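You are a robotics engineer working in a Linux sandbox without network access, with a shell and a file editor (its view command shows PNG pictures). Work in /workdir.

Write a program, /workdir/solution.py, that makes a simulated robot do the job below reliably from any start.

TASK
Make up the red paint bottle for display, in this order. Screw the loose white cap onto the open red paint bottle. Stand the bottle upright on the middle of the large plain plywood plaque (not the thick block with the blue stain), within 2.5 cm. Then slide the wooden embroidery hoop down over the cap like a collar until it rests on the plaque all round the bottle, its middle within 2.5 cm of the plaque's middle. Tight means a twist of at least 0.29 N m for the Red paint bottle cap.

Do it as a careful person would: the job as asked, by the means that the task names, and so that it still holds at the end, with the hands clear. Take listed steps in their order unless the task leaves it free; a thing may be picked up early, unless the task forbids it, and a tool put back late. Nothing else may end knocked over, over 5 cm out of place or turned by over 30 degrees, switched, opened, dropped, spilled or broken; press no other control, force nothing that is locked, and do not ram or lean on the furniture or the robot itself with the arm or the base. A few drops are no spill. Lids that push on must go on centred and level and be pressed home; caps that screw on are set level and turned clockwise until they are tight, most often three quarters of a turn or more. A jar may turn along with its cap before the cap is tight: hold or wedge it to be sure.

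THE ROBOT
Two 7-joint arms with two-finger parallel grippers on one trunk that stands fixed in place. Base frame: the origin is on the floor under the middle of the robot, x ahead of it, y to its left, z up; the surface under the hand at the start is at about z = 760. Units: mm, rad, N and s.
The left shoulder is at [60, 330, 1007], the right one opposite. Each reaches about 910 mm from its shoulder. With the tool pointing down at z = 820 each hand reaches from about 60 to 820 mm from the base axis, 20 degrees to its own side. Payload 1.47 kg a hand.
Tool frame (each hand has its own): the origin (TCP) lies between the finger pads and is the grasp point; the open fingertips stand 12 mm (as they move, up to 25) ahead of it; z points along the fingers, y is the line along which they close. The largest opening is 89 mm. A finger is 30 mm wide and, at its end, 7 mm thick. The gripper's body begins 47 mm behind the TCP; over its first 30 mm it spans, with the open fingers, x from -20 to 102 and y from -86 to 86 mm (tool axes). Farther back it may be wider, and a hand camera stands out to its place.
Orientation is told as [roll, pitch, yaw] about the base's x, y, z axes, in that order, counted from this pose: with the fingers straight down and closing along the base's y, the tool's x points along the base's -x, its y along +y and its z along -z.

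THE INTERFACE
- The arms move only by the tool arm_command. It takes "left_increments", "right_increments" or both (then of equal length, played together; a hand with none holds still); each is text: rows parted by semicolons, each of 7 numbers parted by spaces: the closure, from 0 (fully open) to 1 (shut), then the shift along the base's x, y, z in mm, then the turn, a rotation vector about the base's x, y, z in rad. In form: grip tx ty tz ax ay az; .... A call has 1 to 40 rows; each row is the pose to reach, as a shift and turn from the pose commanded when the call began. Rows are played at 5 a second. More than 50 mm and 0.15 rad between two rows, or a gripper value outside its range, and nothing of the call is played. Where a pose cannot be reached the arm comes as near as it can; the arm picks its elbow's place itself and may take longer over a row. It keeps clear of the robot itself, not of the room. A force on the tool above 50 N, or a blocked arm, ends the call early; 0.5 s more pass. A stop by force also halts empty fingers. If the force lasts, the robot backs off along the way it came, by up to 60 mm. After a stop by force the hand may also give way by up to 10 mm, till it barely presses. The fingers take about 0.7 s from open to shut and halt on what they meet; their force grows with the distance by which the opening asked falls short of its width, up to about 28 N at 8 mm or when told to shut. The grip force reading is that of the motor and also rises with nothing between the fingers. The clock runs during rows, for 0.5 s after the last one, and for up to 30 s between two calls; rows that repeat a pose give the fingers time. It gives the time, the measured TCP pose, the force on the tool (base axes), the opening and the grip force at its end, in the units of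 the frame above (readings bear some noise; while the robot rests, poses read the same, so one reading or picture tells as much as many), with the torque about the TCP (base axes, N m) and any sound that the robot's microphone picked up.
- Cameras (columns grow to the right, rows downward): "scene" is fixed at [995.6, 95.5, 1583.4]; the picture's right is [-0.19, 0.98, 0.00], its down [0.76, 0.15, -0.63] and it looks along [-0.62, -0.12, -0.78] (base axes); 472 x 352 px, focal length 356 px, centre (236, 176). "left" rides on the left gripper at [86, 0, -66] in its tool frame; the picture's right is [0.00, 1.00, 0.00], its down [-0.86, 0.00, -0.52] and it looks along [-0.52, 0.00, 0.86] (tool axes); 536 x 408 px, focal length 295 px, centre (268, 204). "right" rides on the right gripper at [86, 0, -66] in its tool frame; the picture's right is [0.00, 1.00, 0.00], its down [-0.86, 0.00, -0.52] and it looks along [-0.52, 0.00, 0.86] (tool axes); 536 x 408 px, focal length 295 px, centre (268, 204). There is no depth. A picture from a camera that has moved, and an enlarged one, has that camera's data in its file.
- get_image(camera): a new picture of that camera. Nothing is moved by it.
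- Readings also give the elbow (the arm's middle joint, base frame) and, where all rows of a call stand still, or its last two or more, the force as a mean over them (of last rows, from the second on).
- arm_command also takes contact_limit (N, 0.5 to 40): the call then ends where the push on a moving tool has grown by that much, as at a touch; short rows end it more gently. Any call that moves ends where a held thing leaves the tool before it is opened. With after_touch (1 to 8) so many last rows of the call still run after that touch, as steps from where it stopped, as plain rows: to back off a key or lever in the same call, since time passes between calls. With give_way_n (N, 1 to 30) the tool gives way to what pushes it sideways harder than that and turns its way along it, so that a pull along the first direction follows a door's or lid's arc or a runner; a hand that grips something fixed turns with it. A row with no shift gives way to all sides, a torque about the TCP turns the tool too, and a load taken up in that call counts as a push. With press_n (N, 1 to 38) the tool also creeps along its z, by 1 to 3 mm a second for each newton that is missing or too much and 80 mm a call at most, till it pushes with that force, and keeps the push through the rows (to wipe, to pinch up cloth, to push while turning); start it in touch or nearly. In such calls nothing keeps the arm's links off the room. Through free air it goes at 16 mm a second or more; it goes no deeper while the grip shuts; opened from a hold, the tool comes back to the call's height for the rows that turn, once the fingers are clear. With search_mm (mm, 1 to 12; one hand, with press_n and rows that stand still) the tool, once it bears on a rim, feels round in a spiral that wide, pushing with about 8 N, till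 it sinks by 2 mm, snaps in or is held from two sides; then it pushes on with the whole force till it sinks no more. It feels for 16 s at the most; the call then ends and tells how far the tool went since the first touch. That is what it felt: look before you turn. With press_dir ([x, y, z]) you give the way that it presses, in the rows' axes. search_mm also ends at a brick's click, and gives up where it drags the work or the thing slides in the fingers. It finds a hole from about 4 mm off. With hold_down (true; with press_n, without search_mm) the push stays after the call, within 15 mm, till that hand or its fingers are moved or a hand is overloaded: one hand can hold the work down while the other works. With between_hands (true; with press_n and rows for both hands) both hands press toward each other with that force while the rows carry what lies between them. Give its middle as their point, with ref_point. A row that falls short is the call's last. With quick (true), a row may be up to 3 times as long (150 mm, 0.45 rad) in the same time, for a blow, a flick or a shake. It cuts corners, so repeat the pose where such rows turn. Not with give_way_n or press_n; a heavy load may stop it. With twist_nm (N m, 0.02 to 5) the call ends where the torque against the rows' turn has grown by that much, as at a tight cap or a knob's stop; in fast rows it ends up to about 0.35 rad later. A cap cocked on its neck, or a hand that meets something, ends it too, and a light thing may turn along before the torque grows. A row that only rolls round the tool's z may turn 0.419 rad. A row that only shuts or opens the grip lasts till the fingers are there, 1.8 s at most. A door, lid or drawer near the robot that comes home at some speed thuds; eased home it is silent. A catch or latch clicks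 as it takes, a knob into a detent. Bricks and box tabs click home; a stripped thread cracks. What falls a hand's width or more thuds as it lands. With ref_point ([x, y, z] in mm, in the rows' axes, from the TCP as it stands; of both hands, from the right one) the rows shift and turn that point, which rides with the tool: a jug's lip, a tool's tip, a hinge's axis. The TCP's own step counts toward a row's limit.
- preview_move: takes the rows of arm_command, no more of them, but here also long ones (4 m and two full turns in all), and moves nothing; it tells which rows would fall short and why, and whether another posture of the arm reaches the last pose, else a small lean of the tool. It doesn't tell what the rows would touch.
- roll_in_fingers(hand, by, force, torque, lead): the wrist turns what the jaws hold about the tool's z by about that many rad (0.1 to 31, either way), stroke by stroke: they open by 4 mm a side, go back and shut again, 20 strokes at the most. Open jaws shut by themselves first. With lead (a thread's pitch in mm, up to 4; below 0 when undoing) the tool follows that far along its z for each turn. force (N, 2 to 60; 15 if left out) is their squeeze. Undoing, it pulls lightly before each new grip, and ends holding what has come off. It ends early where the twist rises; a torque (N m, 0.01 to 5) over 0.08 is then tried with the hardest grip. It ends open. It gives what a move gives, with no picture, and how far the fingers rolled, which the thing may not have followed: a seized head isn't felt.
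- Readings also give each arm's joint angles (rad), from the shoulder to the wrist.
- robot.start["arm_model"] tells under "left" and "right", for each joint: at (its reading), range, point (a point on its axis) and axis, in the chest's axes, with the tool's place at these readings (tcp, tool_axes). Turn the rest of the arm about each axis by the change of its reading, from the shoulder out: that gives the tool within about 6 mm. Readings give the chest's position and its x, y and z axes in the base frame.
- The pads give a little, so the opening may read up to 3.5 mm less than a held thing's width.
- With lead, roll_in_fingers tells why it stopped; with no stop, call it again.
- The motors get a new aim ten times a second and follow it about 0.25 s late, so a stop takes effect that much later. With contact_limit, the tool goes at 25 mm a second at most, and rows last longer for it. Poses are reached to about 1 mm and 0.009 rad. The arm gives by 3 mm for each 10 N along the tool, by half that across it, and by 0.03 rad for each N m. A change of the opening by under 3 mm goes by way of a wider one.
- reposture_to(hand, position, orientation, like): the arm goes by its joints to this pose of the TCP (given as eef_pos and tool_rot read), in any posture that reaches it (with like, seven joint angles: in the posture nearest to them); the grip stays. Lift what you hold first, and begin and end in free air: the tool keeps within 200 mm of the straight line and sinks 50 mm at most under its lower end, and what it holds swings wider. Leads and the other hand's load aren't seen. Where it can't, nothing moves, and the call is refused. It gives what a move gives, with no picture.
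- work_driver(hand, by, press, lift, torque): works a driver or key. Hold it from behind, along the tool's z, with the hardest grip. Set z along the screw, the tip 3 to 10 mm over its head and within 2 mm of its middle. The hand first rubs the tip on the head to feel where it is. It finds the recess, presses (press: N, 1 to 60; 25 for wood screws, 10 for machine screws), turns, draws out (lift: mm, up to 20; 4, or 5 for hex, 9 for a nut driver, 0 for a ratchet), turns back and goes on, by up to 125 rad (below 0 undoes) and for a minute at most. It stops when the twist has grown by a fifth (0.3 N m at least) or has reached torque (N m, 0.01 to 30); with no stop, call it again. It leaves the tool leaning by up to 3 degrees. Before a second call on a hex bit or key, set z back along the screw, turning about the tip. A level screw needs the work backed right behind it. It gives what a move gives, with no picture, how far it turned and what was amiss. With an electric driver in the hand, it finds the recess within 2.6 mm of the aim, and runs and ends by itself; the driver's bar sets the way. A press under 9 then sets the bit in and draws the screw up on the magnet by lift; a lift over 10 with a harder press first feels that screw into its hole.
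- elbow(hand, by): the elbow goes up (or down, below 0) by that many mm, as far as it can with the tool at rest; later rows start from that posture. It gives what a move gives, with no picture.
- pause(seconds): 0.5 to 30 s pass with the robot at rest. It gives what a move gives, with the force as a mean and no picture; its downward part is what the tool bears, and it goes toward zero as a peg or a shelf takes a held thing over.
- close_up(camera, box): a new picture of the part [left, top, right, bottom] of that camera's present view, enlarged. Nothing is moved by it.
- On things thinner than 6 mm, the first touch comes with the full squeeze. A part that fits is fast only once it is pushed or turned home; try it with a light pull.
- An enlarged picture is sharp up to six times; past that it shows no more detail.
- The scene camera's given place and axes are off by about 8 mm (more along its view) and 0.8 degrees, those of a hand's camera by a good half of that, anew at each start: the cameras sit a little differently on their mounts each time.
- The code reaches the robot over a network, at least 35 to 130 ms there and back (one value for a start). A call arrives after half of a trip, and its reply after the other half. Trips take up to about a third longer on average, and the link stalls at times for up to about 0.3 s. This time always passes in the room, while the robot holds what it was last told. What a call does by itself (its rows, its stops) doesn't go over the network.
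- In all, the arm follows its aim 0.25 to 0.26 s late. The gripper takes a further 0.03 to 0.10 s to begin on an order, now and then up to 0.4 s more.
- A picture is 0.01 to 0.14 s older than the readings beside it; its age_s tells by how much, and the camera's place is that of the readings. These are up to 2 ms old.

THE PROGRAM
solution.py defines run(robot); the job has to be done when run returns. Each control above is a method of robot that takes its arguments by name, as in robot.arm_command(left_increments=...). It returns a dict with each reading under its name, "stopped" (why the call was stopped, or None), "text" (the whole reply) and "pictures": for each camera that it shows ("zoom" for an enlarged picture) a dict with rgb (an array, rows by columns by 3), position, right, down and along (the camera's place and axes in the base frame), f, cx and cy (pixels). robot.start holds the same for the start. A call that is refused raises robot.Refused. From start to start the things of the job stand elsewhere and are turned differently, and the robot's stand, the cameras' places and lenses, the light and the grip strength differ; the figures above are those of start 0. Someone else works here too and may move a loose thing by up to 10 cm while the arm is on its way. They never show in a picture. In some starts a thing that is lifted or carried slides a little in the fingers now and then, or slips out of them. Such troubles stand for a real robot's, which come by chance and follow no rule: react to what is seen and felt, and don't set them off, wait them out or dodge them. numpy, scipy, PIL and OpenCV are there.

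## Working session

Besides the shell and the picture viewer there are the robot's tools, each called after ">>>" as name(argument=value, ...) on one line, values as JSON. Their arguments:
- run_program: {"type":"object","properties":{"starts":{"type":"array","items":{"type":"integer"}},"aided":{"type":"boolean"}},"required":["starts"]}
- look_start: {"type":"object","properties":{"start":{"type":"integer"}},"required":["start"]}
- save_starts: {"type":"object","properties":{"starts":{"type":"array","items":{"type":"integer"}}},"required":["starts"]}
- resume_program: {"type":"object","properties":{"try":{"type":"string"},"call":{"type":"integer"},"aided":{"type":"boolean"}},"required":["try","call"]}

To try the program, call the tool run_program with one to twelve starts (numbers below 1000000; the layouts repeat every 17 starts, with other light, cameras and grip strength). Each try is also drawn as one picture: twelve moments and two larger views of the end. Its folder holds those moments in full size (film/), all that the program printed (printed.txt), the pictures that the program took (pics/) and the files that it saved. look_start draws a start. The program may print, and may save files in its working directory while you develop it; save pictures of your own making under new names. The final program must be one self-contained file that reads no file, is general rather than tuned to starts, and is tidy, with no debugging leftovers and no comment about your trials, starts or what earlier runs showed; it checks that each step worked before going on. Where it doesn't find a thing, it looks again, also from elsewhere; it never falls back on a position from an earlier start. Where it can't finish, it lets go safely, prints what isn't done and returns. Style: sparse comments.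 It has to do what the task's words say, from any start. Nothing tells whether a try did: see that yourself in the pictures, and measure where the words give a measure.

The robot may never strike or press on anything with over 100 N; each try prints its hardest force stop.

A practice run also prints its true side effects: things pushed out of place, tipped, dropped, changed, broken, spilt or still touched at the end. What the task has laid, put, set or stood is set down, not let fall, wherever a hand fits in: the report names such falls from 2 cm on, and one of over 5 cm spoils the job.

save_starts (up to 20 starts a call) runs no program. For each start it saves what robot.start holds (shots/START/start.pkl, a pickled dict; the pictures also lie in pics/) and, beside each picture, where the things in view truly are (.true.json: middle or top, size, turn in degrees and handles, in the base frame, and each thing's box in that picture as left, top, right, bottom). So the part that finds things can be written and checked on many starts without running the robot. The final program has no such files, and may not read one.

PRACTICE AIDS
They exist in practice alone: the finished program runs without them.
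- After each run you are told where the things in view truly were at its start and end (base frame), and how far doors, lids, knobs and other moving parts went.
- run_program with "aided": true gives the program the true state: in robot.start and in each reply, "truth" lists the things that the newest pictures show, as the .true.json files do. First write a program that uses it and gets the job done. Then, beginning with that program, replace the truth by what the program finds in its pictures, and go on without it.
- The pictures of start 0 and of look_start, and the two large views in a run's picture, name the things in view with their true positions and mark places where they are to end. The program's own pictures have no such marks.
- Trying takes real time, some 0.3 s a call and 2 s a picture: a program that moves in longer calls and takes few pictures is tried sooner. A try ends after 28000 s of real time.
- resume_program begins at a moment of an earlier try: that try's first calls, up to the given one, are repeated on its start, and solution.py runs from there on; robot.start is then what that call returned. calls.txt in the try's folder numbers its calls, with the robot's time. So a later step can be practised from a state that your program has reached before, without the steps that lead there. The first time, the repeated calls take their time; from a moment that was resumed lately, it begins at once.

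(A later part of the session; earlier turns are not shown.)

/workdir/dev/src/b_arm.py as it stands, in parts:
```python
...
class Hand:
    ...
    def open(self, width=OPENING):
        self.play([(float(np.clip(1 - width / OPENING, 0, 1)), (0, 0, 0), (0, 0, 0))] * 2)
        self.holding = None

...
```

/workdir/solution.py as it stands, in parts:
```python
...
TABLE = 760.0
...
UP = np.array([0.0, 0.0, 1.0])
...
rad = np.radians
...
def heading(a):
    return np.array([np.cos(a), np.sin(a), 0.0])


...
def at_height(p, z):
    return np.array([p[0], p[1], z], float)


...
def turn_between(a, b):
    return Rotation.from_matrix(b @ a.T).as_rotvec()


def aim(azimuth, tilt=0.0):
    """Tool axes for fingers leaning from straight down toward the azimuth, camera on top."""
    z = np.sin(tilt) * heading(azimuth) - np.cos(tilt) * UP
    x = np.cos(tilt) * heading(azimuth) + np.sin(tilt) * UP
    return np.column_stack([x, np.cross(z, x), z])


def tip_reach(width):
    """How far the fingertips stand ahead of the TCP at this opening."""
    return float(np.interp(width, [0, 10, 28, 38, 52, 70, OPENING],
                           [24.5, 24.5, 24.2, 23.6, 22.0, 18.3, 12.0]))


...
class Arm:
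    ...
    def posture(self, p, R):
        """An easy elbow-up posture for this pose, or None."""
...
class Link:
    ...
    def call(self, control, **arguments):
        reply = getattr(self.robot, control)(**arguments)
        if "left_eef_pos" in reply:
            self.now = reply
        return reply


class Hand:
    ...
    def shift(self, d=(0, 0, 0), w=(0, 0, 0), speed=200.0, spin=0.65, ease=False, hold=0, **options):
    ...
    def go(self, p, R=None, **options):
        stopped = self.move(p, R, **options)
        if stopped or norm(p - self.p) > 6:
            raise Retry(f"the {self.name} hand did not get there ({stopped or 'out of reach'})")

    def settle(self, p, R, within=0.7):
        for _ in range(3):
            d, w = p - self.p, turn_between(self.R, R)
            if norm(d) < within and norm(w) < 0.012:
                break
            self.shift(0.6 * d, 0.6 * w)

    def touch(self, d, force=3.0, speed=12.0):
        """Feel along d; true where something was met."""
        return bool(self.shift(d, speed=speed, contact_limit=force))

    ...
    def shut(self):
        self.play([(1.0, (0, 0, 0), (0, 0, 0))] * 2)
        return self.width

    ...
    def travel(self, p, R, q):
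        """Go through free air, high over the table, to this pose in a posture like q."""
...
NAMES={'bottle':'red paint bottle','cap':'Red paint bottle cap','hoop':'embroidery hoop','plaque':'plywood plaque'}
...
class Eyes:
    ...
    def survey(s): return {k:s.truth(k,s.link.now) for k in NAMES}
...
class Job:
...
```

View /workdir/dev/m.png

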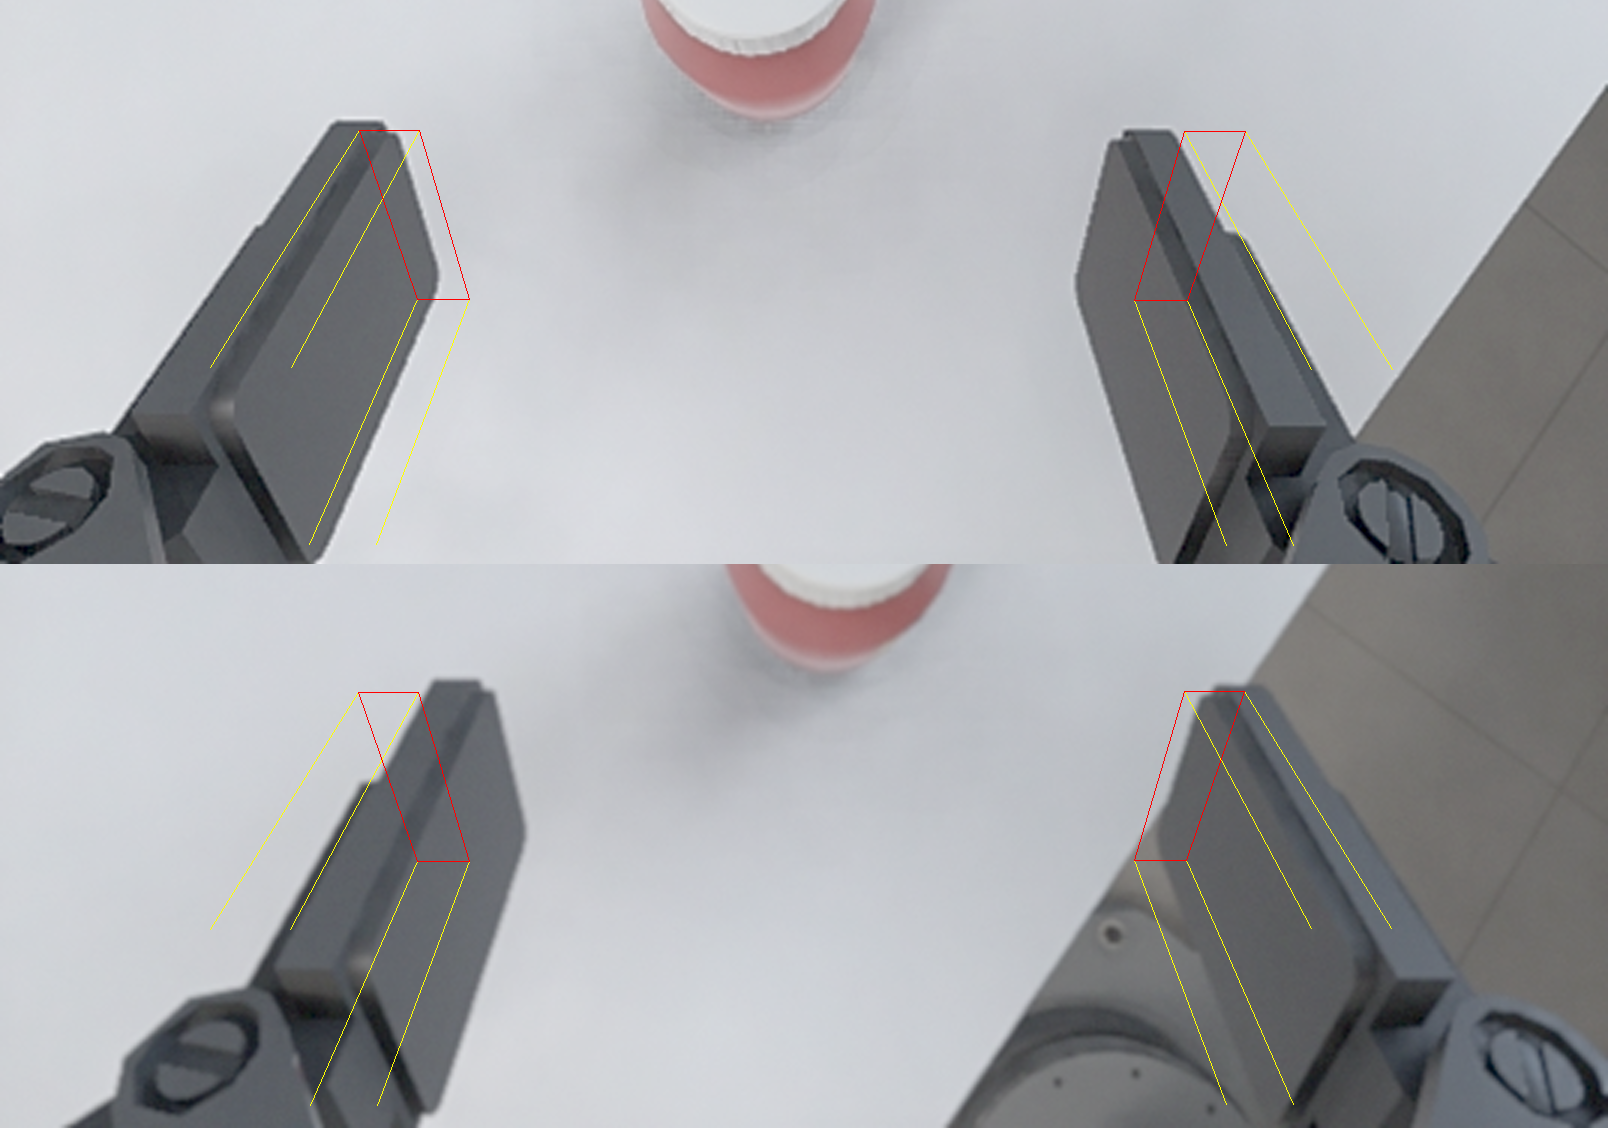

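```bash
cd /workdir && cat > dev/t.py <<'E'
import pickle,numpy as np,cv2,glob
from scipy.spatial.transform import Rotation
np.set_printoptions(precision=2,suppress=True,linewidth=200)
for d in ['runs/007_start4','runs/007_start8']:
  for f in sorted(glob.glob(d+'/rec*.pkl')):
    r=pickle.load(open(f,'rb')); pic=r['pic']
    C=np.array([pic['right'],pic['down'],pic['along']]).T
    a=np.array([-.5165,0,.8563]); M=np.array([[0,1,0],np.cross(a,[0,1,0]),a]).T
    w=Rotation.from_matrix(C@(r['R']@M).T).as_rotvec()
    D=np.array(pic['position'])-r['p']-r['R']@[86.2,0,-65.5]
    print(f[-6:-4],r['hand'][0],r['p'],'Dworld',D,'Dtool',r['R'].T@D,'w',np.degrees(w),np.degrees(r['R'].T@w))
E
python3 dev/t.py
```

```text
01 l [453.1 -34.2 951.5] Dworld [-0.26  0.44 -0.69] Dtool [-0.78  0.13 -0.33] w [-0.07 -0.14  0.01] [0.04 0.1  0.11]
02 l [453.3 -32.5 831.1] Dworld [-0.06  0.36 -0.56] Dtool [-0.62 -0.03 -0.24] w [-0.06 -0.08  0.03] [0.04 0.08 0.06]
03 l [ 472.1 -102.5  805.9] Dworld [-0.16  0.44 -0.47] Dtool [-0.55  0.03 -0.36] w [ 0.02 -0.1   0.05] [0.07 0.01 0.09]
04 r [ 519.8 -200.8  917.5] Dworld [0.4 1.2 0.4] Dtool [-0.57 -1.13 -0.4 ] w [-0.04 -0.13 -0.01] [0.06 0.12 0.  ]
05 r [ 520.2 -201.1  814.6] Dworld [-0.03  1.01 -0.13] Dtool [-0.74 -0.69  0.13] w [-0.04 -0.11  0.06] [ 0.05  0.11 -0.06]
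06 r [ 520.  -199.9  787.6] Dworld [0.52 0.86 0.08] Dtool [-0.24 -0.98 -0.09] w [-0.03 -0.06  0.07] [ 0.03  0.07 -0.07]
07 r [ 473.5 -110.1  908.3] Dworld [0.41 0.6  0.67] Dtool [-0.48 -0.55 -0.67] w [-0.06 -0.06  0.07] [ 0.04  0.07 -0.07]
08 r [ 473.5 -110.1  908.3] Dworld [0.61 0.3  0.67] Dtool [-0.14 -0.66 -0.67] w [-0.05 -0.05  0.03] [ 0.04  0.06 -0.03]
09 r [ 473.7 -109.6  877.9] Dworld [0.23 0.79 0.67] Dtool [-0.7  -0.43 -0.67] w [-0.06 -0.16  0.03] [ 0.14  0.1  -0.03]
10 l [ 471.5 -100.5  806.6] Dworld [ 0.12  0.33 -0.4 ] Dtool [-0.45 -0.2  -0.2 ] w [-0.06 -0.12  0.02] [0.04 0.09 0.1 ]
11 l [451.1 -84.7 955.3] Dworld [-1.53 -1.18 -0.02] Dtool [-0.14  1.93 -0.11] w [-0.06 -0.09 -0.11] [-0.06  0.1   0.09]
12 l [444.3 -80.7 845. ] Dworld [-0.31 -0.06 -0.42] Dtool [-0.41  0.27  0.18] w [-0.04 -0.08  0.07] [ 0.07  0.08 -0.03]
13 l [ 470.1 -107.4  806.5] Dworld [ 0.03 -0.25 -0.19] Dtool [0.01 0.15 0.28] w [-0.04 -0.09  0.05] [ 0.06  0.09 -0.01]
14 l [562.5  18.1 823.4] Dworld [-0.2  -0.01  0.01] Dtool [-0.12  0.09 -0.14] w [-0.07 -0.08  0.01] [-0.02  0.1  -0.03]
15 l [626.  102.7 832.2] Dworld [ 0.03  0.17 -0.19] Dtool [-0.16 -0.17  0.11] w [ 0.01 -0.09  0.09] [ 0.09  0.07 -0.03]
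16 l [626.  102.7 832.2] Dworld [-0.47 -0.73 -0.09] Dtool [-0.18  0.85 -0.05] w [-0.01 -0.05  0.06] [ 0.05  0.05 -0.03]
17 l [587.1 118.2 933.4] Dworld [-0.37 -0.56  0.04] Dtool [-0.07  0.66 -0.12] w [-0.05 -0.19  0.06] [ 0.06  0.2  -0.02]
18 l [587.1 118.2 933.4] Dworld [-0.27 -0.86 -0.06] Dtool [0.   0.9  0.09] w [-0.05 -0.19  0.03] [ 0.04  0.2  -0.01]
19 r [504.4 259.6 938.8] Dworld [ 0.31  0.73 -0.93] Dtool [-0.11 -0.12  1.21] w [-0.12 -0.14 -0.04] [-0.16 -0.03 -0.1 ]
20 r [519.5 283.6 819.9] Dworld [ 0.34  0.94 -2.76] Dtool [-1.28 -0.22  2.63] w [-0.28  0.1   0.07] [ 0.01 -0.29 -0.1 ]
21 r [519.2 285.7 789.4] Dworld [-0.08  0.57  0.04] Dtool [ 0.34 -0.37  0.27] w [-0.06 -0.13 -0.04] [-0.13  0.02 -0.07]
22 r [519.1 285.1 805.1] Dworld [0.32 0.67 0.74] Dtool [ 1.05 -0.09 -0.02] w [-0.08 -0.15 -0.04] [-0.15  0.01 -0.09]
23 r [574.3 190.7 805.5] Dworld [-0.23  1.03 -0.29] Dtool [ 0.1  -0.96  0.52] w [-0.12 -0.11  0.09] [-0.05  0.02 -0.18]
24 r [574.3 190.7 805.5] Dworld [-0.03  0.83 -0.29] Dtool [ 0.13 -0.68  0.54] w [-0.14 -0.13  0.1 ] [-0.06  0.02 -0.21]
25 r [575.5 190.  905. ] Dworld [-0.21  1.31  0.21] Dtool [ 0.58 -1.17  0.29] w [-0.11 -0.09  0.02] [-0.09  0.01 -0.11]
26 r [658.5  50.3 903.5] Dworld [0.19 0.41 0.31] Dtool [ 0.5  -0.21  0.06] w [-0.12 -0.12 -0.01] [-0.13  0.02 -0.11]
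27 r [658.5  50.3 903.5] Dworld [0.19 0.41 0.31] Dtool [ 0.5  -0.21  0.06] w [-0.11 -0.11 -0.01] [-0.11  0.03 -0.1 ]
28 r [660.7  46.3 811.7] Dworld [-0.21  1.01  0.11] Dtool [ 0.38 -0.93  0.24] w [-0.13 -0.1  -0.  ] [-0.12  0.   -0.12]
29 r [660.7  46.3 811.7] Dworld [-0.21  1.01  0.11] Dtool [ 0.38 -0.93  0.24] w [-0.13 -0.1  -0.  ] [-0.12  0.   -0.12]
30 r [603.4   1.9 931.9] Dworld [-0.09  1.48  1.01] Dtool [ 1.29 -1.24 -0.13] w [-0.05 -0.06  0.16] [ 0.06  0.02 -0.16]
31 r [603.4   1.9 931.9] Dworld [-0.69  1.58  1.71] Dtool [ 1.49 -1.68 -0.92] w [-0.05 -0.13  0.17] [ 0.04  0.07 -0.2 ]
32 r [603.4   1.9 931.9] Dworld [-0.29  1.48  1.11] Dtool [ 1.25 -1.36 -0.32] w [-0.09 -0.07  0.17] [ 0.04  0.01 -0.2 ]
01 l [466.6 -97.2 950.6] Dworld [ 0.04  0.48 -0.65] Dtool [-0.74 -0.04 -0.34] w [ 0.14  0.06 -0.1 ] [-0.11 -0.14 -0.04]
02 l [464.2 -96.9 831.2] Dworld [-0.29  0.09 -0.5 ] Dtool [-0.51  0.29  0.02] w [ 0.1   0.06 -0.09] [-0.1  -0.1  -0.04]
03 l [ 466.7 -167.8  806.3] Dworld [-0.48  0.39 -0.76] Dtool [-0.82  0.48 -0.23] w [ 0.1   0.05 -0.06] [-0.07 -0.1  -0.03]
04 r [ 569.3 -200.4  917.4] Dworld [0.8  0.88 0.53] Dtool [-0.36 -1.13 -0.53] w [ 0.14 -0.01 -0.13] [ 0.08 -0.12  0.13]
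05 r [ 570.7 -199.5  814.7] Dworld [ 0.17  0.77 -0.17] Dtool [-0.58 -0.53  0.17] w [ 0.12  0.11 -0.08] [-0.04 -0.15  0.08]
06 r [ 569.6 -199.7  786.5] Dworld [0.6  0.78 0.33] Dtool [-0.37 -0.91 -0.33] w [ 0.12  0.05 -0.11] [ 0.02 -0.13  0.11]
07 r [ 465.8 -176.4  908.4] Dworld [1.31 0.8  0.5 ] Dtool [-0.8  -1.31 -0.5 ] w [ 0.09  0.1  -0.09] [-0.1  -0.09  0.09]
08 r [ 465.8 -176.4  908.4] Dworld [1.41 0.7  0.5 ] Dtool [-0.7  -1.41 -0.5 ] w [ 0.09  0.11 -0.11] [-0.11 -0.09  0.11]
09 r [ 465.2 -177.3  877.5] Dworld [0.95 0.8  0.3 ] Dtool [-0.8  -0.95 -0.3 ] w [ 0.1  -0.01 -0.01] [ 0.01 -0.1   0.01]
10 l [ 465.7 -166.7  805.9] Dworld [-0.07  0.49 -0.56] Dtool [-0.65  0.07 -0.37] w [ 0.12  0.06 -0.1 ] [-0.11 -0.12 -0.04]
11 l [ 444.4 -149.8  956.7] Dworld [-0.47 -0.11 -1.25] Dtool [-1.04  0.43  0.72] w [ 0.17  0.15 -0.12] [-0.09 -0.22  0.08]
12 l [ 438.5 -143.3  845.1] Dworld [-0.3  -0.1  -0.58] Dtool [-0.49  0.29  0.33] w [ 0.12  0.09 -0.07] [-0.04 -0.15  0.05]
13 l [ 463.8 -173.6  806.4] Dworld [-0.23  0.17 -0.35] Dtool [-0.44  0.08  0.05] w [ 0.08  0.06 -0.04] [-0.03 -0.11  0.03]
14 l [ 613.4 -150.2  822.6] Dworld [-0.36 -0.41 -0.14] Dtool [-0.14  0.54  0.05] w [ 0.03  0.14 -0.2 ] [-0.18 -0.13  0.1 ]
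15 l [ 715.9 -135.2  830.5] Dworld [-0.13 -0.21  0.08] Dtool [ 0.07  0.25 -0.05] w [ 0.14  0.09 -0.02] [ 0.03 -0.15  0.06]
16 l [ 715.9 -135.2  830.5] Dworld [-0.03 -0.11  0.28] Dtool [ 0.23  0.11 -0.17] w [ 0.14  0.08 -0.01] [ 0.04 -0.15  0.06]
17 l [ 684.6 -112.5  933.3] Dworld [-0.55 -0.09  0.34] Dtool [-0.04  0.39 -0.52] w [ 0.02 -0.03 -0.06] [-0.02  0.01  0.07]
18 l [ 684.6 -112.5  933.3] Dworld [-0.45 -0.09  0.64] Dtool [ 0.23  0.34 -0.68] w [-0.01 -0.03 -0.06] [-0.04  0.03  0.05]
19 l [554.  305.5 938.4] Dworld [-0.37 -0.18 -0.89] Dtool [-0.84  0.28  0.42] w [ 0.05  0.15 -0.1 ] [-0.07 -0.16  0.07]
20 l [581.3 297.  817.8] Dworld [-0.32  0.14 -0.29] Dtool [-0.45 -0.03 -0.04] w [ 0.08  0.12 -0.03] [ 0.01 -0.14  0.05]
21 l [583.5 297.5 789.3] Dworld [-0.59 -0.4  -0.35] Dtool [-0.56  0.56 -0.07] w [ 0.04  0.06 -0.15] [-0.09 -0.07  0.12]
22 l [582.8 297.6 805.2] Dworld [-0.49 -0.6  -0.15] Dtool [-0.31  0.72 -0.1 ] w [ 0.07  0.09 -0.12] [-0.06 -0.11  0.11]
23 l [648.4 -21.3 805.3] Dworld [-0.65 -0.11 -0.35] Dtool [-0.58  0.46 -0.08] w [ 0.11  0.04 -0.06] [ 0.01 -0.09  0.08]
24 l [648.4 -21.3 805.3] Dworld [-0.65 -0.01 -0.25] Dtool [-0.55  0.38 -0.19] w [ 0.09  0.04 -0.05] [ 0.   -0.08  0.08]
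25 l [649.4 -20.3 905.1] Dworld [-0.57 -0.24 -0.18] Dtool [-0.36  0.52 -0.11] w [ 0.14  0.08 -0.05] [ 0.01 -0.15  0.08]
26 l [ 678.  -182.8  904.4] Dworld [-0.27 -0.11 -0.39] Dtool [-0.39  0.25  0.16] w [0.11 0.03 0.  ] [ 0.06 -0.09  0.05]
27 l [ 678.  -182.8  904.4] Dworld [-0.17 -0.01 -0.39] Dtool [-0.37  0.11  0.18] w [0.11 0.03 0.  ] [ 0.05 -0.09  0.05]
28 l [ 678.3 -184.9  812.5] Dworld [-0.5  -0.31 -0.49] Dtool [-0.51  0.55  0.18] w [ 0.06  0.1  -0.15] [-0.11 -0.12  0.1 ]
29 l [ 678.3 -184.9  812.5] Dworld [-0.6  -0.31 -0.49] Dtool [-0.56  0.61  0.12] w [ 0.06  0.1  -0.14] [-0.11 -0.12  0.1 ]
30 l [ 622.2 -142.5  933. ] Dworld [-0.4  -0.21 -0.19] Dtool [-0.28  0.41 -0.01] w [ 0.05  0.06 -0.14] [-0.09 -0.08  0.1 ]
31 l [ 622.2 -142.5  933. ] Dworld [-0.4  -0.31 -0.09] Dtool [-0.17  0.49 -0.04] w [ 0.05  0.06 -0.14] [-0.1  -0.08  0.1 ]
32 l [ 622.2 -142.5  933. ] Dworld [-0.4  -0.31 -0.09] Dtool [-0.17  0.49 -0.04] w [ 0.04  0.06 -0.14] [-0.1  -0.07  0.1 ]
```

```bash
cd /workdir && cat > dev/t.py <<'E'
import pickle,numpy as np,cv2,glob,json
from PIL import Image
def crop(pic,P,mm=45,S=120):
    d=np.array(P)-pic['position']; t=d@pic['along']
    u=pic['cx']+pic['f']*(d@pic['right'])/t; v=pic['cy']+pic['f']*(d@pic['down'])/t; h=mm*pic['f']/t
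    M=np.array([[2*h/S,0,u-h-.5],[0,2*h/S,v-h-.5]])
    return cv2.warpAffine(pic['rgb'],M,(S,S),flags=cv2.INTER_CUBIC|cv2.WARP_INVERSE_MAP)
rows=[]
for cam in('scene','right','left'):
    row=[]
    for i in range(13):
        s=pickle.load(open(f'shots/{i}/start.pkl','rb'))
        T=json.load(open(f'shots/{i}/pics/000_scene.true.json'))['things']
        P=[t['centre'] for t in T if t['name']=='Red paint bottle cap'][0]
        row.append(crop(s['pictures'][cam],P))
    rows.append(np.hstack(row))
ds=sorted(glob.glob('runs/00[67]_start*')); ds=[d for d in ds if not d.endswith('start1')][:13]
for n,key,mm in((4,'pic',35),(4,'zoom',30),(5,'pic',30),(6,'pic',30),(8,'pic',35),(9,'pic',30),(10,'pic',30),(11,'pic',35)):
    row=[]
    for d in ds:
        r=pickle.load(open(f'{d}/rec{n:02d}.pkl','rb'))
        P=[t['centre'] for t in r['truth'] if t['name']=='Red paint bottle cap'][0]
        row.append(crop(r[key],P,mm))
    rows.append(np.hstack(row))
Image.fromarray(np.vstack(rows)).save('dev/m.png')
E
python3 dev/t.py
```

```text
(no output)
```

View /workdir/dev/m.png

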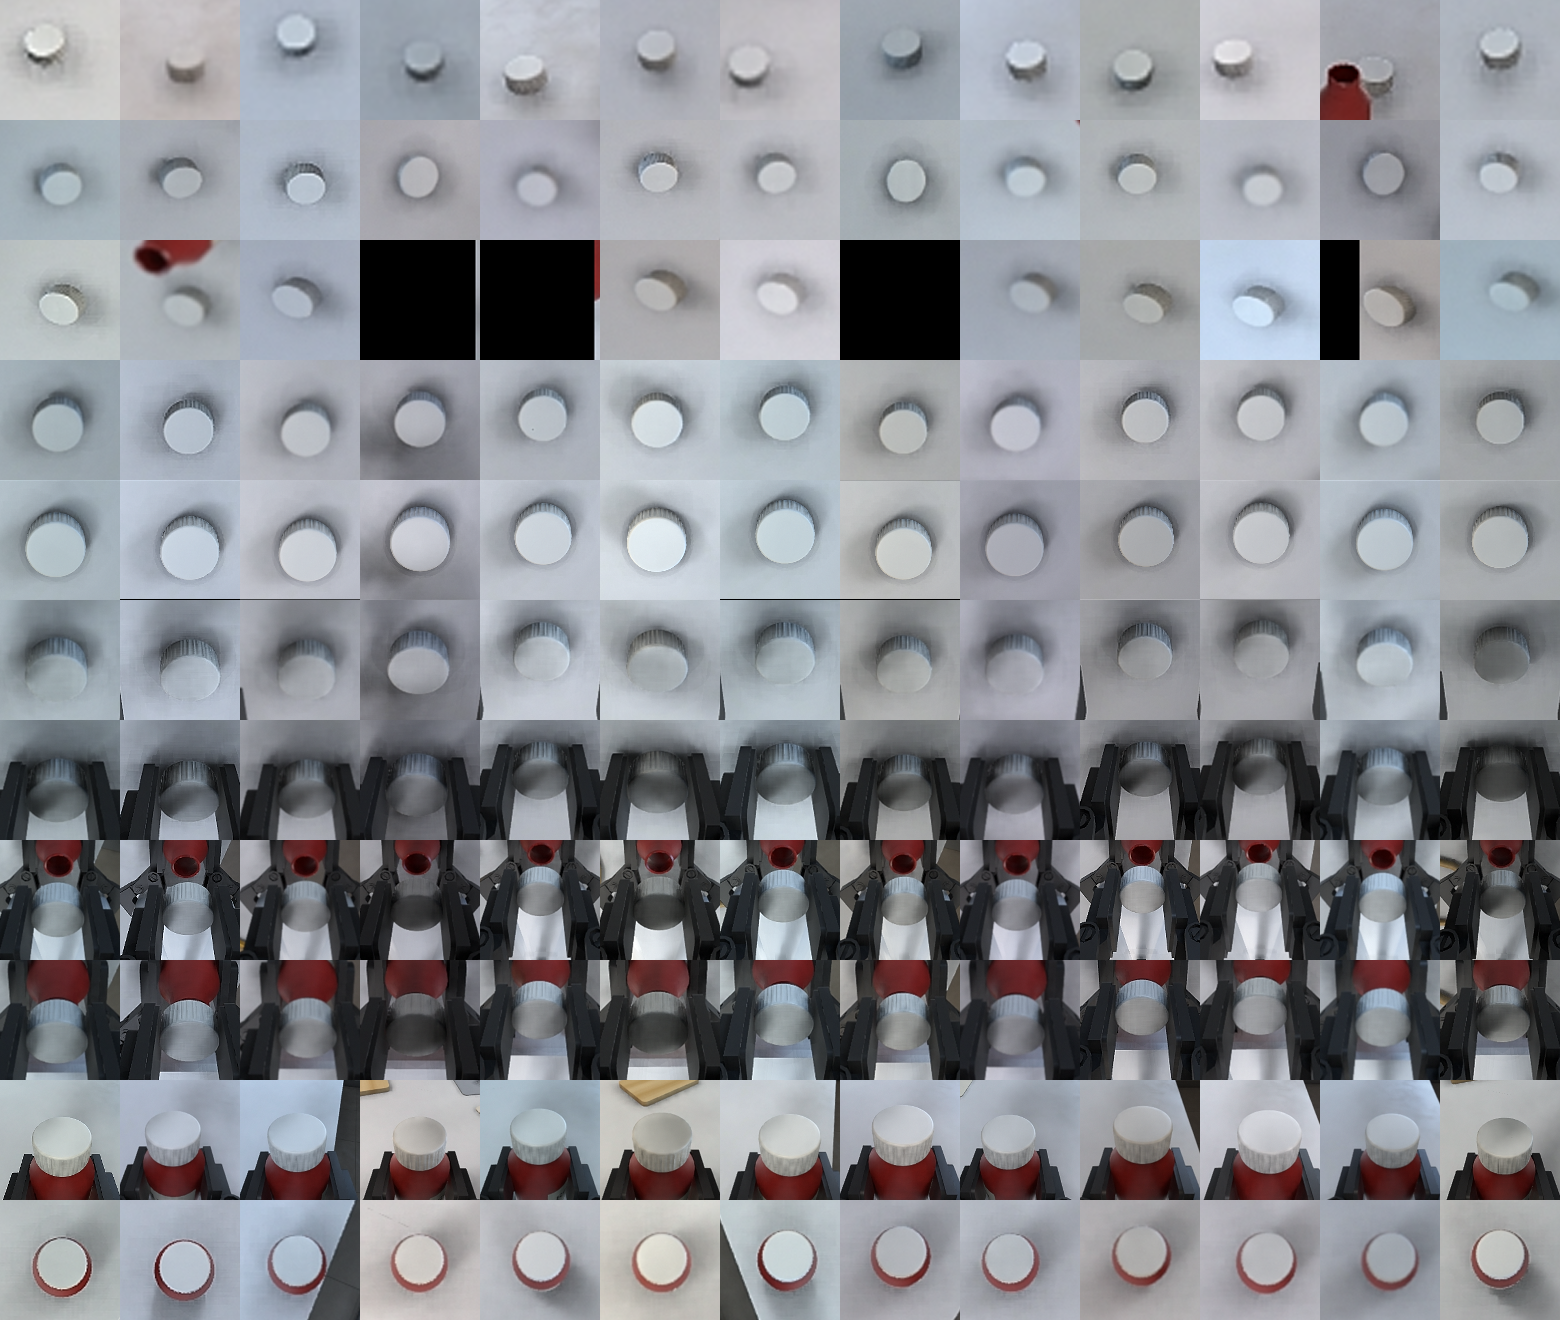

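```bash
cd /workdir
cat > dev/src/x_flip.py <<'E'

def run(robot):
    np.set_printoptions(precision=2,suppress=True,linewidth=200)
    job=Job(robot); link=job.link; hand=job.right; job.things=job.eyes.survey(); n=[0]
    def tr(kind,r=None):
        r=r or link.call('get_image',camera='scene')
        return [t for t in r['truth'] if t['name']==NAMES[kind]][0]
    def rec(cam,kind,zoom=False):
        link.call('pause',seconds=0.5)
        r=link.call('get_image',camera=cam); pic=r['pictures'][cam]; z=None
        h=job.left if cam=='left' else job.right
        if zoom:
            d=np.array(tr(kind,r)['centre'])-pic['position']; t=d@pic['along']
            u=pic['cx']+pic['f']*(d@pic['right'])/t; v=pic['cy']+pic['f']*(d@pic['down'])/t; k=max(30,30*pic['f']/t)
            z=link.call('close_up',camera=cam,box=[int(u-k*1.3),int(v-k),int(u+k*1.3),int(v+k)])['pictures']['zoom']
        n[0]+=1
        pickle.dump(dict(tag='x',kind=kind,hand=cam,pic=pic,zoom=z,truth=r.get('truth'),p=h.p,R=h.R,width=h.width,capped=False),open('rec%02d.pkl'%n[0],'wb'))
    def looks(kind,az):
        c=np.array(tr(kind)['centre']); hand.open()
        hand.go(hand.p+60*UP)
        hand.go(at_height(c-60*heading(az),TABLE+300),aim(az,rad(20))); rec('right',kind); rec('scene',kind,True)
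        hand.go(at_height(c,TABLE+157),aim(az)); rec('right',kind,True)
        hand.go(at_height(c-60*heading(az),TABLE+120),aim(az,rad(35))); rec('right',kind,True)
    def tip(c,h0,h1,dia,az,t0,t1,d):
        s=np.sign(t0); reach=tip_reach(dia)
        x=s*((h0-0.7-d*np.cos(t0))/abs(np.sin(t0))-15)
        inhand=np.array([x,0,reach-d]); R0,R1=aim(az,t0),aim(az,t1)
        p=c-R0@inhand
        hand.open(dia+20)
        hand.go(p+60*UP,R0); hand.go(p+8*UP,R0,speed=80); hand.settle(p+8*UP,R0)
        print('touch',hand.touch(-8*UP,3),hand.p-p); hand.settle(p,R0)
        print('w',hand.shut())
        hand.shift(25*UP,speed=80)
        hand.shift((0,0,0),turn_between(R0,R1),spin=0.5,ref_point=(R0@inhand).tolist())
        print('turned',tr('cap'))
        print('touch',hand.touch(-35*UP,2.5,speed=20),tr('cap')['centre'])
        hand.shift(0.5*UP)
        hand.open(dia+6); link.call('pause',seconds=1); print('rest',tr('cap')); hand.open(dia+20)
        hand.shift(40*UP,speed=40)
    az=rad(-60); c=np.array(tr('cap')['centre'])
    R=aim(az); p=at_height(c,TABLE+200); hand.travel(p,R,hand.arm.posture(p,R))
    looks('cap',az)
    for k in range(4):
        t=tr('cap'); c=np.array(t['centre']); flat=k%2==0; c[2]=TABLE+(7 if flat else 14.3)
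        tip(c,c[2]-TABLE,0,28.6,az,rad(55),rad(-35),4)
        looks('cap',az+0.5*k)
E
cat dev/src/{a_head,b_arm,c_truth,d_job,x_flip}.py > solution.py
```

```text
(no output)
```

>>> run_program(starts=[0,9], aided=true)

```text
start 0: the program crashed; ended at 16 s after 16 calls; force stops 0; side effects: none; picture: runs/008_start0/film.png
truly, at the start (base frame, mm): red paint bottle middle [388.0, -155.0, 803.0], turned -30.0 degrees; plywood plaque middle [731.0, -62.0, 764.0], turned 101.0 degrees; embroidery hoop middle [457.0, 159.0, 765.0], turned 80.0 degrees; Red paint bottle cap middle [520.0, -150.0, 767.0], turned -90.0 degrees; cream mount board middle [650.0, -250.0, 761.0], turned -81.0 degrees; rubber stamp middle [640.0, -385.0, 774.0], turned -104.0 degrees
truly, at the end (base frame, mm): red paint bottle middle [388.0, -155.0, 803.0], turned -30.0 degrees; plywood plaque middle [731.0, -62.0, 764.0], turned 101.0 degrees; embroidery hoop middle [457.0, 159.0, 765.0], turned 80.0 degrees; Red paint bottle cap middle [520.0, -150.0, 767.0], turned -90.0 degrees; cream mount board middle [650.0, -250.0, 761.0], turned -81.0 degrees; grey mount board middle [745.0, -250.0, 761.0], turned -97.0 degrees; rubber stamp middle [640.0, -385.0, 774.0], turned -104.0 degrees; leather offcut middle [851.0, -221.0, 761.0], turned -70.0 degrees; ink pad middle [770.0, -385.0, 768.0], turned -90.0 degrees; brad tin lid middle [756.0, 221.0, 777.0], turned -138.0 degrees; round brad tin middle [756.0, 221.0, 769.0], turned -138.0 degrees; plywood tag middle [650.0, -510.0, 762.0], turned -109.0 degrees
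Traceback (most recent call last):
  File "solution.py", line 727, in run
    looks('cap',az)
    ~~~~~^^^^^^^^^^
  File "solution.py", line 708, in looks
    hand.go(at_height(c-60*heading(az),TABLE+120),aim(az,rad(35))); rec('right',kind,True)
    ~~~~~~~^^^^^^^^^^^^^^^^^^^^^^^^^^^^^^^^^^^^^^^^^^^^^^^^^^^^^^^
  File "solution.py", line 236, in go
    raise Retry(f"the {self.name} hand did not get there ({stopped or 'out of reach'})")
<run_path>.Retry: the right hand did not get there (out of reach)

start 9: the program ran to its end; ended at 162 s after 165 calls; force stops 0; side effects: none; picture: runs/008_start9/film.png
truly, at the start (base frame, mm): red paint bottle middle [575.0, 99.0, 803.0], turned -28.0 degrees; plywood plaque middle [808.0, -61.0, 764.0], turned -113.0 degrees; embroidery hoop middle [556.0, 252.0, 765.0], turned -19.0 degrees; Red paint bottle cap middle [620.0, -100.0, 767.0], turned -90.0 degrees; cream mount board middle [750.0, -200.0, 761.0], turned -81.0 degrees
truly, at the end (base frame, mm): red paint bottle middle [575.0, 99.0, 803.0], turned -28.0 degrees; plywood plaque middle [808.0, -61.0, 764.0], turned -113.0 degrees; embroidery hoop middle [556.0, 252.0, 765.0], turned -19.0 degrees; Red paint bottle cap middle [617.0, -108.0, 767.0], turned -87.0 degrees; cream mount board middle [750.0, -200.0, 761.0], turned -81.0 degrees; rubber stamp middle [740.0, -335.0, 774.0], turned -104.0 degrees; grey mount board middle [845.0, -200.0, 761.0], turned -97.0 degrees; ink pad middle [870.0, -335.0, 768.0], turned -90.0 degrees; plywood tag middle [750.0, -460.0, 762.0], turned -109.0 degrees
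touch False [ 0.06 -0.68 -1.25]
w 28.5
turned {'name': 'Red paint bottle cap', 'centre': [621.0, -100.0, 793.0], 'size': [29.0, 28.0, 14.0], 'yaw': -149.0, 'tilt': 90, 'foot_top_z': [774.0, 813.0]}
touch True [620.0, -100.0, 779.0]
rest {'name': 'Red paint bottle cap', 'centre': [617.0, -102.0, 774.0], 'size': [29.0, 28.0, 14.0], 'yaw': -150.0, 'tilt': 90, 'foot_top_z': [757.0, 791.0]}
touch False [-0.48 -0.51  0.55]
w 28.8
turned {'name': 'Red paint bottle cap', 'centre': [618.0, -103.0, 799.0], 'size': [29.0, 28.0, 14.0], 'yaw': 135.0, 'tilt': 180, 'foot_top_z': [792.0, 806.0]}
touch True [618.0, -103.0, 773.0]
rest {'name': 'Red paint bottle cap', 'centre': [618.0, -104.0, 767.0], 'size': [29.0, 28.0, 14.0], 'yaw': 135.0, 'tilt': 180, 'foot_top_z': [760.0, 774.0]}
touch False [-0.04  0.02 -0.15]
w 29.0
turned {'name': 'Red paint bottle cap', 'centre': [619.0, -105.0, 792.0], 'size': [29.0, 28.0, 14.0], 'yaw': -149.0, 'tilt': 90, 'foot_top_z': [775.0, 810.0]}
touch True [619.0, -105.0, 779.0]
rest {'name': 'Red paint bottle cap', 'centre': [616.0, -107.0, 774.0], 'size': [29.0, 28.0, 14.0], 'yaw': -150.0, 'tilt': 90, 'foot_top_z': [754.0, 794.0]}
touch False [-0.28 -0.31  0.45]
w 28.8
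turned {'name': 'Red paint bottle cap', 'centre': [617.0, -108.0, 801.0], 'size': [29.0, 28.0, 14.0], 'yaw': -90.0, 'tilt': 3, 'foot_top_z': [793.0, 809.0]}
touch True [617.0, -108.0, 775.0]
rest {'name': 'Red paint bottle cap', 'centre': [617.0, -108.0, 767.0], 'size': [29.0, 28.0, 14.0], 'yaw': -87.0, 'tilt': 0, 'foot_top_z': [760.0, 774.0]}
```

```bash
cd /workdir && cat > dev/t.py <<'E'
import pickle,numpy as np,cv2,glob,json
from PIL import Image
def crop(pic,P,mm=45,S=210):
    d=np.array(P)-pic['position']; t=d@pic['along']
    u=pic['cx']+pic['f']*(d@pic['right'])/t; v=pic['cy']+pic['f']*(d@pic['down'])/t; h=mm*pic['f']/t
    M=np.array([[2*h/S,0,u-h-.5],[0,2*h/S,v-h-.5]])
    return cv2.warpAffine(pic['rgb'],M,(S,S),flags=cv2.INTER_CUBIC|cv2.WARP_INVERSE_MAP)
rows=[]
for k in range(4):
    row=[]
    for n,key in((1,'pic'),(2,'pic'),(2,'zoom'),(3,'pic'),(3,'zoom'),(4,'pic'),(4,'zoom')):
        r=pickle.load(open(f'runs/008_start9/rec{n+4*k:02d}.pkl','rb'))
        P=[t['centre'] for t in r['truth'] if t['name']=='Red paint bottle cap'][0]
        row.append(crop(r[key],P,35))
    rows.append(np.hstack(row))
Image.fromarray(np.vstack(rows)).save('dev/m.png')
E
python3 dev/t.py
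```

```text
(no output)
```

View /workdir/dev/m.png

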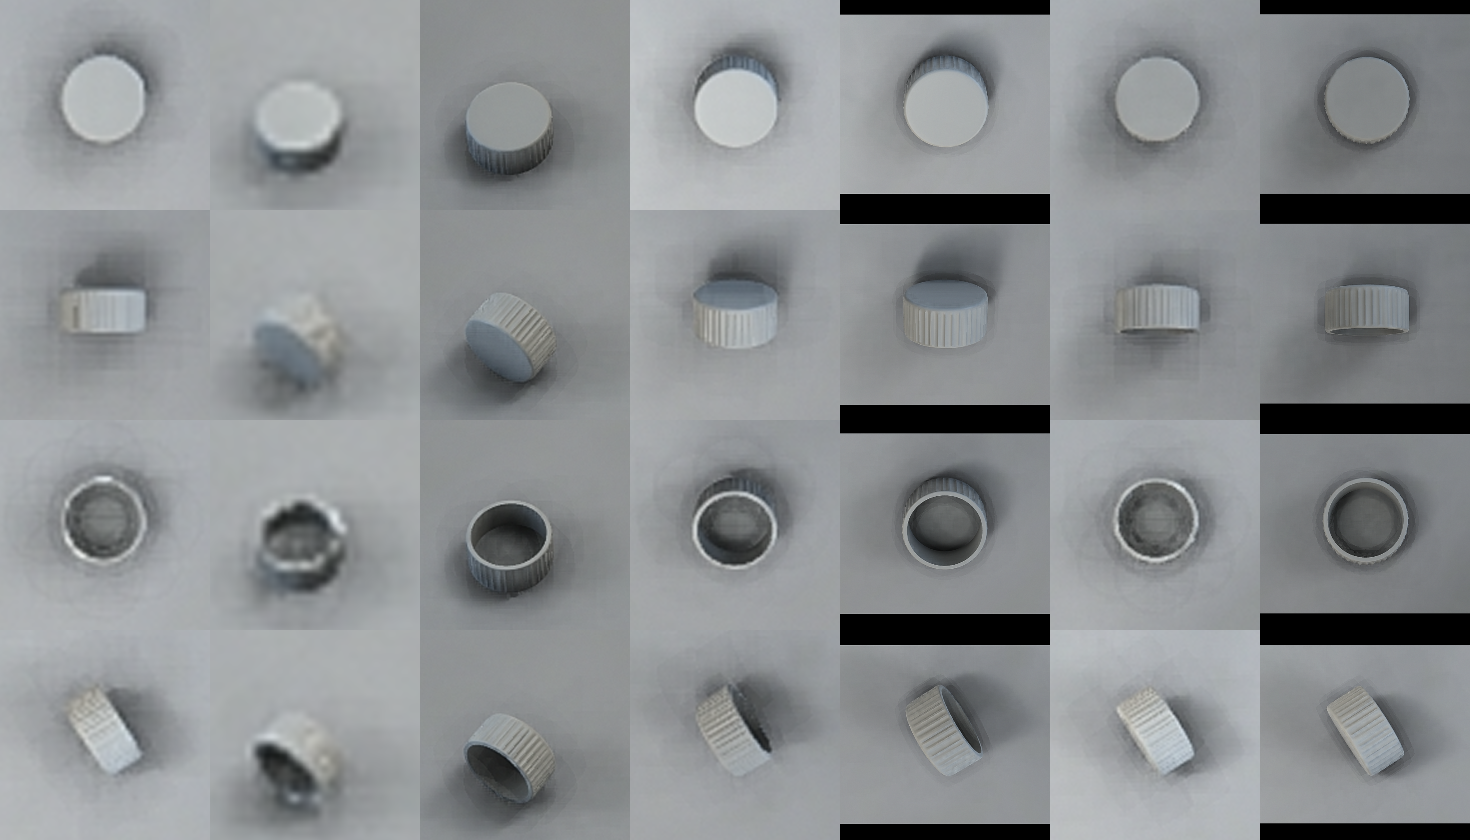

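```bash
cd /workdir && cat > dev/t.py <<'E'
import pickle,numpy as np,cv2,glob,json
from collections import defaultdict
np.set_printoptions(precision=2,suppress=True,linewidth=200)
def layers(rgb):
    rgb=rgb.astype(np.float32)+8; grey=rgb.mean(2)
    plain=(grey>0.6*np.percentile(grey,90))&(np.ptp(rgb,axis=2)<0.25*grey)
    white=np.median(rgb[plain],0); r,g,b=(rgb/white).transpose(2,0,1)
    return np.dstack([np.log((r+g+b)/3),(r-g)/(r+g),(g-b)/(g+b)]),white
S=defaultdict(list)
for i in range(17):
    s=pickle.load(open(f'shots/{i}/start.pkl','rb'))
    for cam in('scene','left','right'):
        pic=s['pictures'][cam]; L,w=layers(pic['rgb']); S['white'].append(w)
        for t in json.load(open(f'shots/{i}/pics/000_{cam}.true.json'))['things']:
            if 'box' not in t: continue
            l,tp,r,b=t['box']; 
            if r-l<4 or b-tp<4: continue
            c=L[max(0,tp):b,max(0,l):r].reshape(-1,3)
            if not len(c): continue
            k=c[:,1]+c[:,2]; c=c[(k>np.percentile(k,75))&(k<np.percentile(k,97))]
            if len(c): S[t['name']].append([*np.median(c,0),*t['size']])
        S['bright'].append(np.percentile(L[L[...,0]>-0.25],[1,99],axis=0).T.ravel())
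for k,v in S.items():
    v=np.array(v); print(f'{k[:24]:24}',len(v),np.percentile(v,10,0)[:6 if k=='bright' else 3],np.median(v,0),np.percentile(v,90,0)[:6 if k=='bright' else 3])
E
python3 dev/t.py
```

```text
white                    51 [174. 182. 185.] [185. 190. 197.] [208. 216. 222.]
red paint bottle         47 [-1.18  0.41  0.01] [-1.02  0.46  0.02 38.   38.   86.  ] [-0.95  0.51  0.04]
plywood plaque           51 [-0.31  0.07  0.13] [ -0.28   0.08   0.16 120.    80.     9.  ] [-0.24  0.09  0.17]
embroidery hoop          46 [-0.34  0.07  0.13] [ -0.28   0.08   0.15 133.   139.    14.  ] [-0.24  0.09  0.16]
Red paint bottle cap     46 [-0.51  0.    0.01] [-0.23  0.01  0.01 29.   28.   14.  ] [0.06 0.01 0.02]
cream mount board        28 [-0.01  0.    0.02] [  0.02   0.01   0.03 110.    75.     2.  ] [0.05 0.01 0.03]
rubber stamp             16 [-0.73  0.09  0.14] [-0.66  0.1   0.16 62.   32.   28.  ] [-0.61  0.11  0.17]
bright                   51 [-0.24  0.09 -0.03  0.04 -0.04  0.07] [-0.23  0.12 -0.02  0.07 -0.02  0.13] [-0.22  0.21 -0.01  0.08 -0.01  0.15]
plywood tag              3 [-0.38  0.05  0.09] [-0.27  0.07  0.14 70.   42.    4.  ] [-0.2   0.07  0.15]
grey mount board         15 [-0.15 -0.01 -0.02] [ -0.05  -0.01  -0.01 110.    75.     2.  ] [ 0.02 -0.01 -0.01]
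brad tin lid             11 [-0.03  0.02  0.05] [ 0.    0.03  0.05 72.   72.   10.  ] [0.04 0.03 0.06]
round brad tin           11 [-0.03  0.02  0.05] [ 0.02  0.03  0.05 68.   68.   19.  ] [0.05 0.03 0.06]
ink pad                  5 [-0.82  0.41 -0.  ] [ -0.8    0.43   0.   110.   144.    16.  ] [-0.74  0.43  0.  ]
airmail envelope pack    5 [-0.6   0.08  0.13] [ -0.58   0.1    0.18 115.    79.     3.  ] [-0.44  0.1   0.19]
green brad card          8 [-0.57  0.02  0.06] [-0.22  0.03  0.09 89.   93.    4.  ] [-0.08  0.06  0.12]
leather offcut           9 [-0.47  0.14  0.19] [-0.44  0.15  0.22 53.   31.    3.  ] [-0.39  0.16  0.23]
single brad card         5 [-0.09  0.01  0.04] [-0.07  0.02  0.06 54.   71.    4.  ] [0.03 0.02 0.07]
yarn pompom              2 [-0.77  0.02  0.03] [-0.55  0.03  0.05 25.   26.   17.  ] [-0.34  0.04  0.07]
brad                     7 [-1.02 -0.   -0.  ] [-0.5   0.01  0.02 12.   12.   14.  ] [-0.26  0.02  0.04]
metal letter card        2 [-0.56  0.07  0.11] [-0.52  0.08  0.14 46.   60.    3.  ] [-0.48  0.09  0.16]
mount board gift tag     7 [-0.38 -0.06  0.02] [-0.16  0.03  0.06 66.   36.    2.  ] [-0.08  0.07  0.07]
small plywood blank      3 [-0.91  0.08  0.16] [-0.86  0.09  0.16 50.   30.    4.  ] [-0.48  0.09  0.16]
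```

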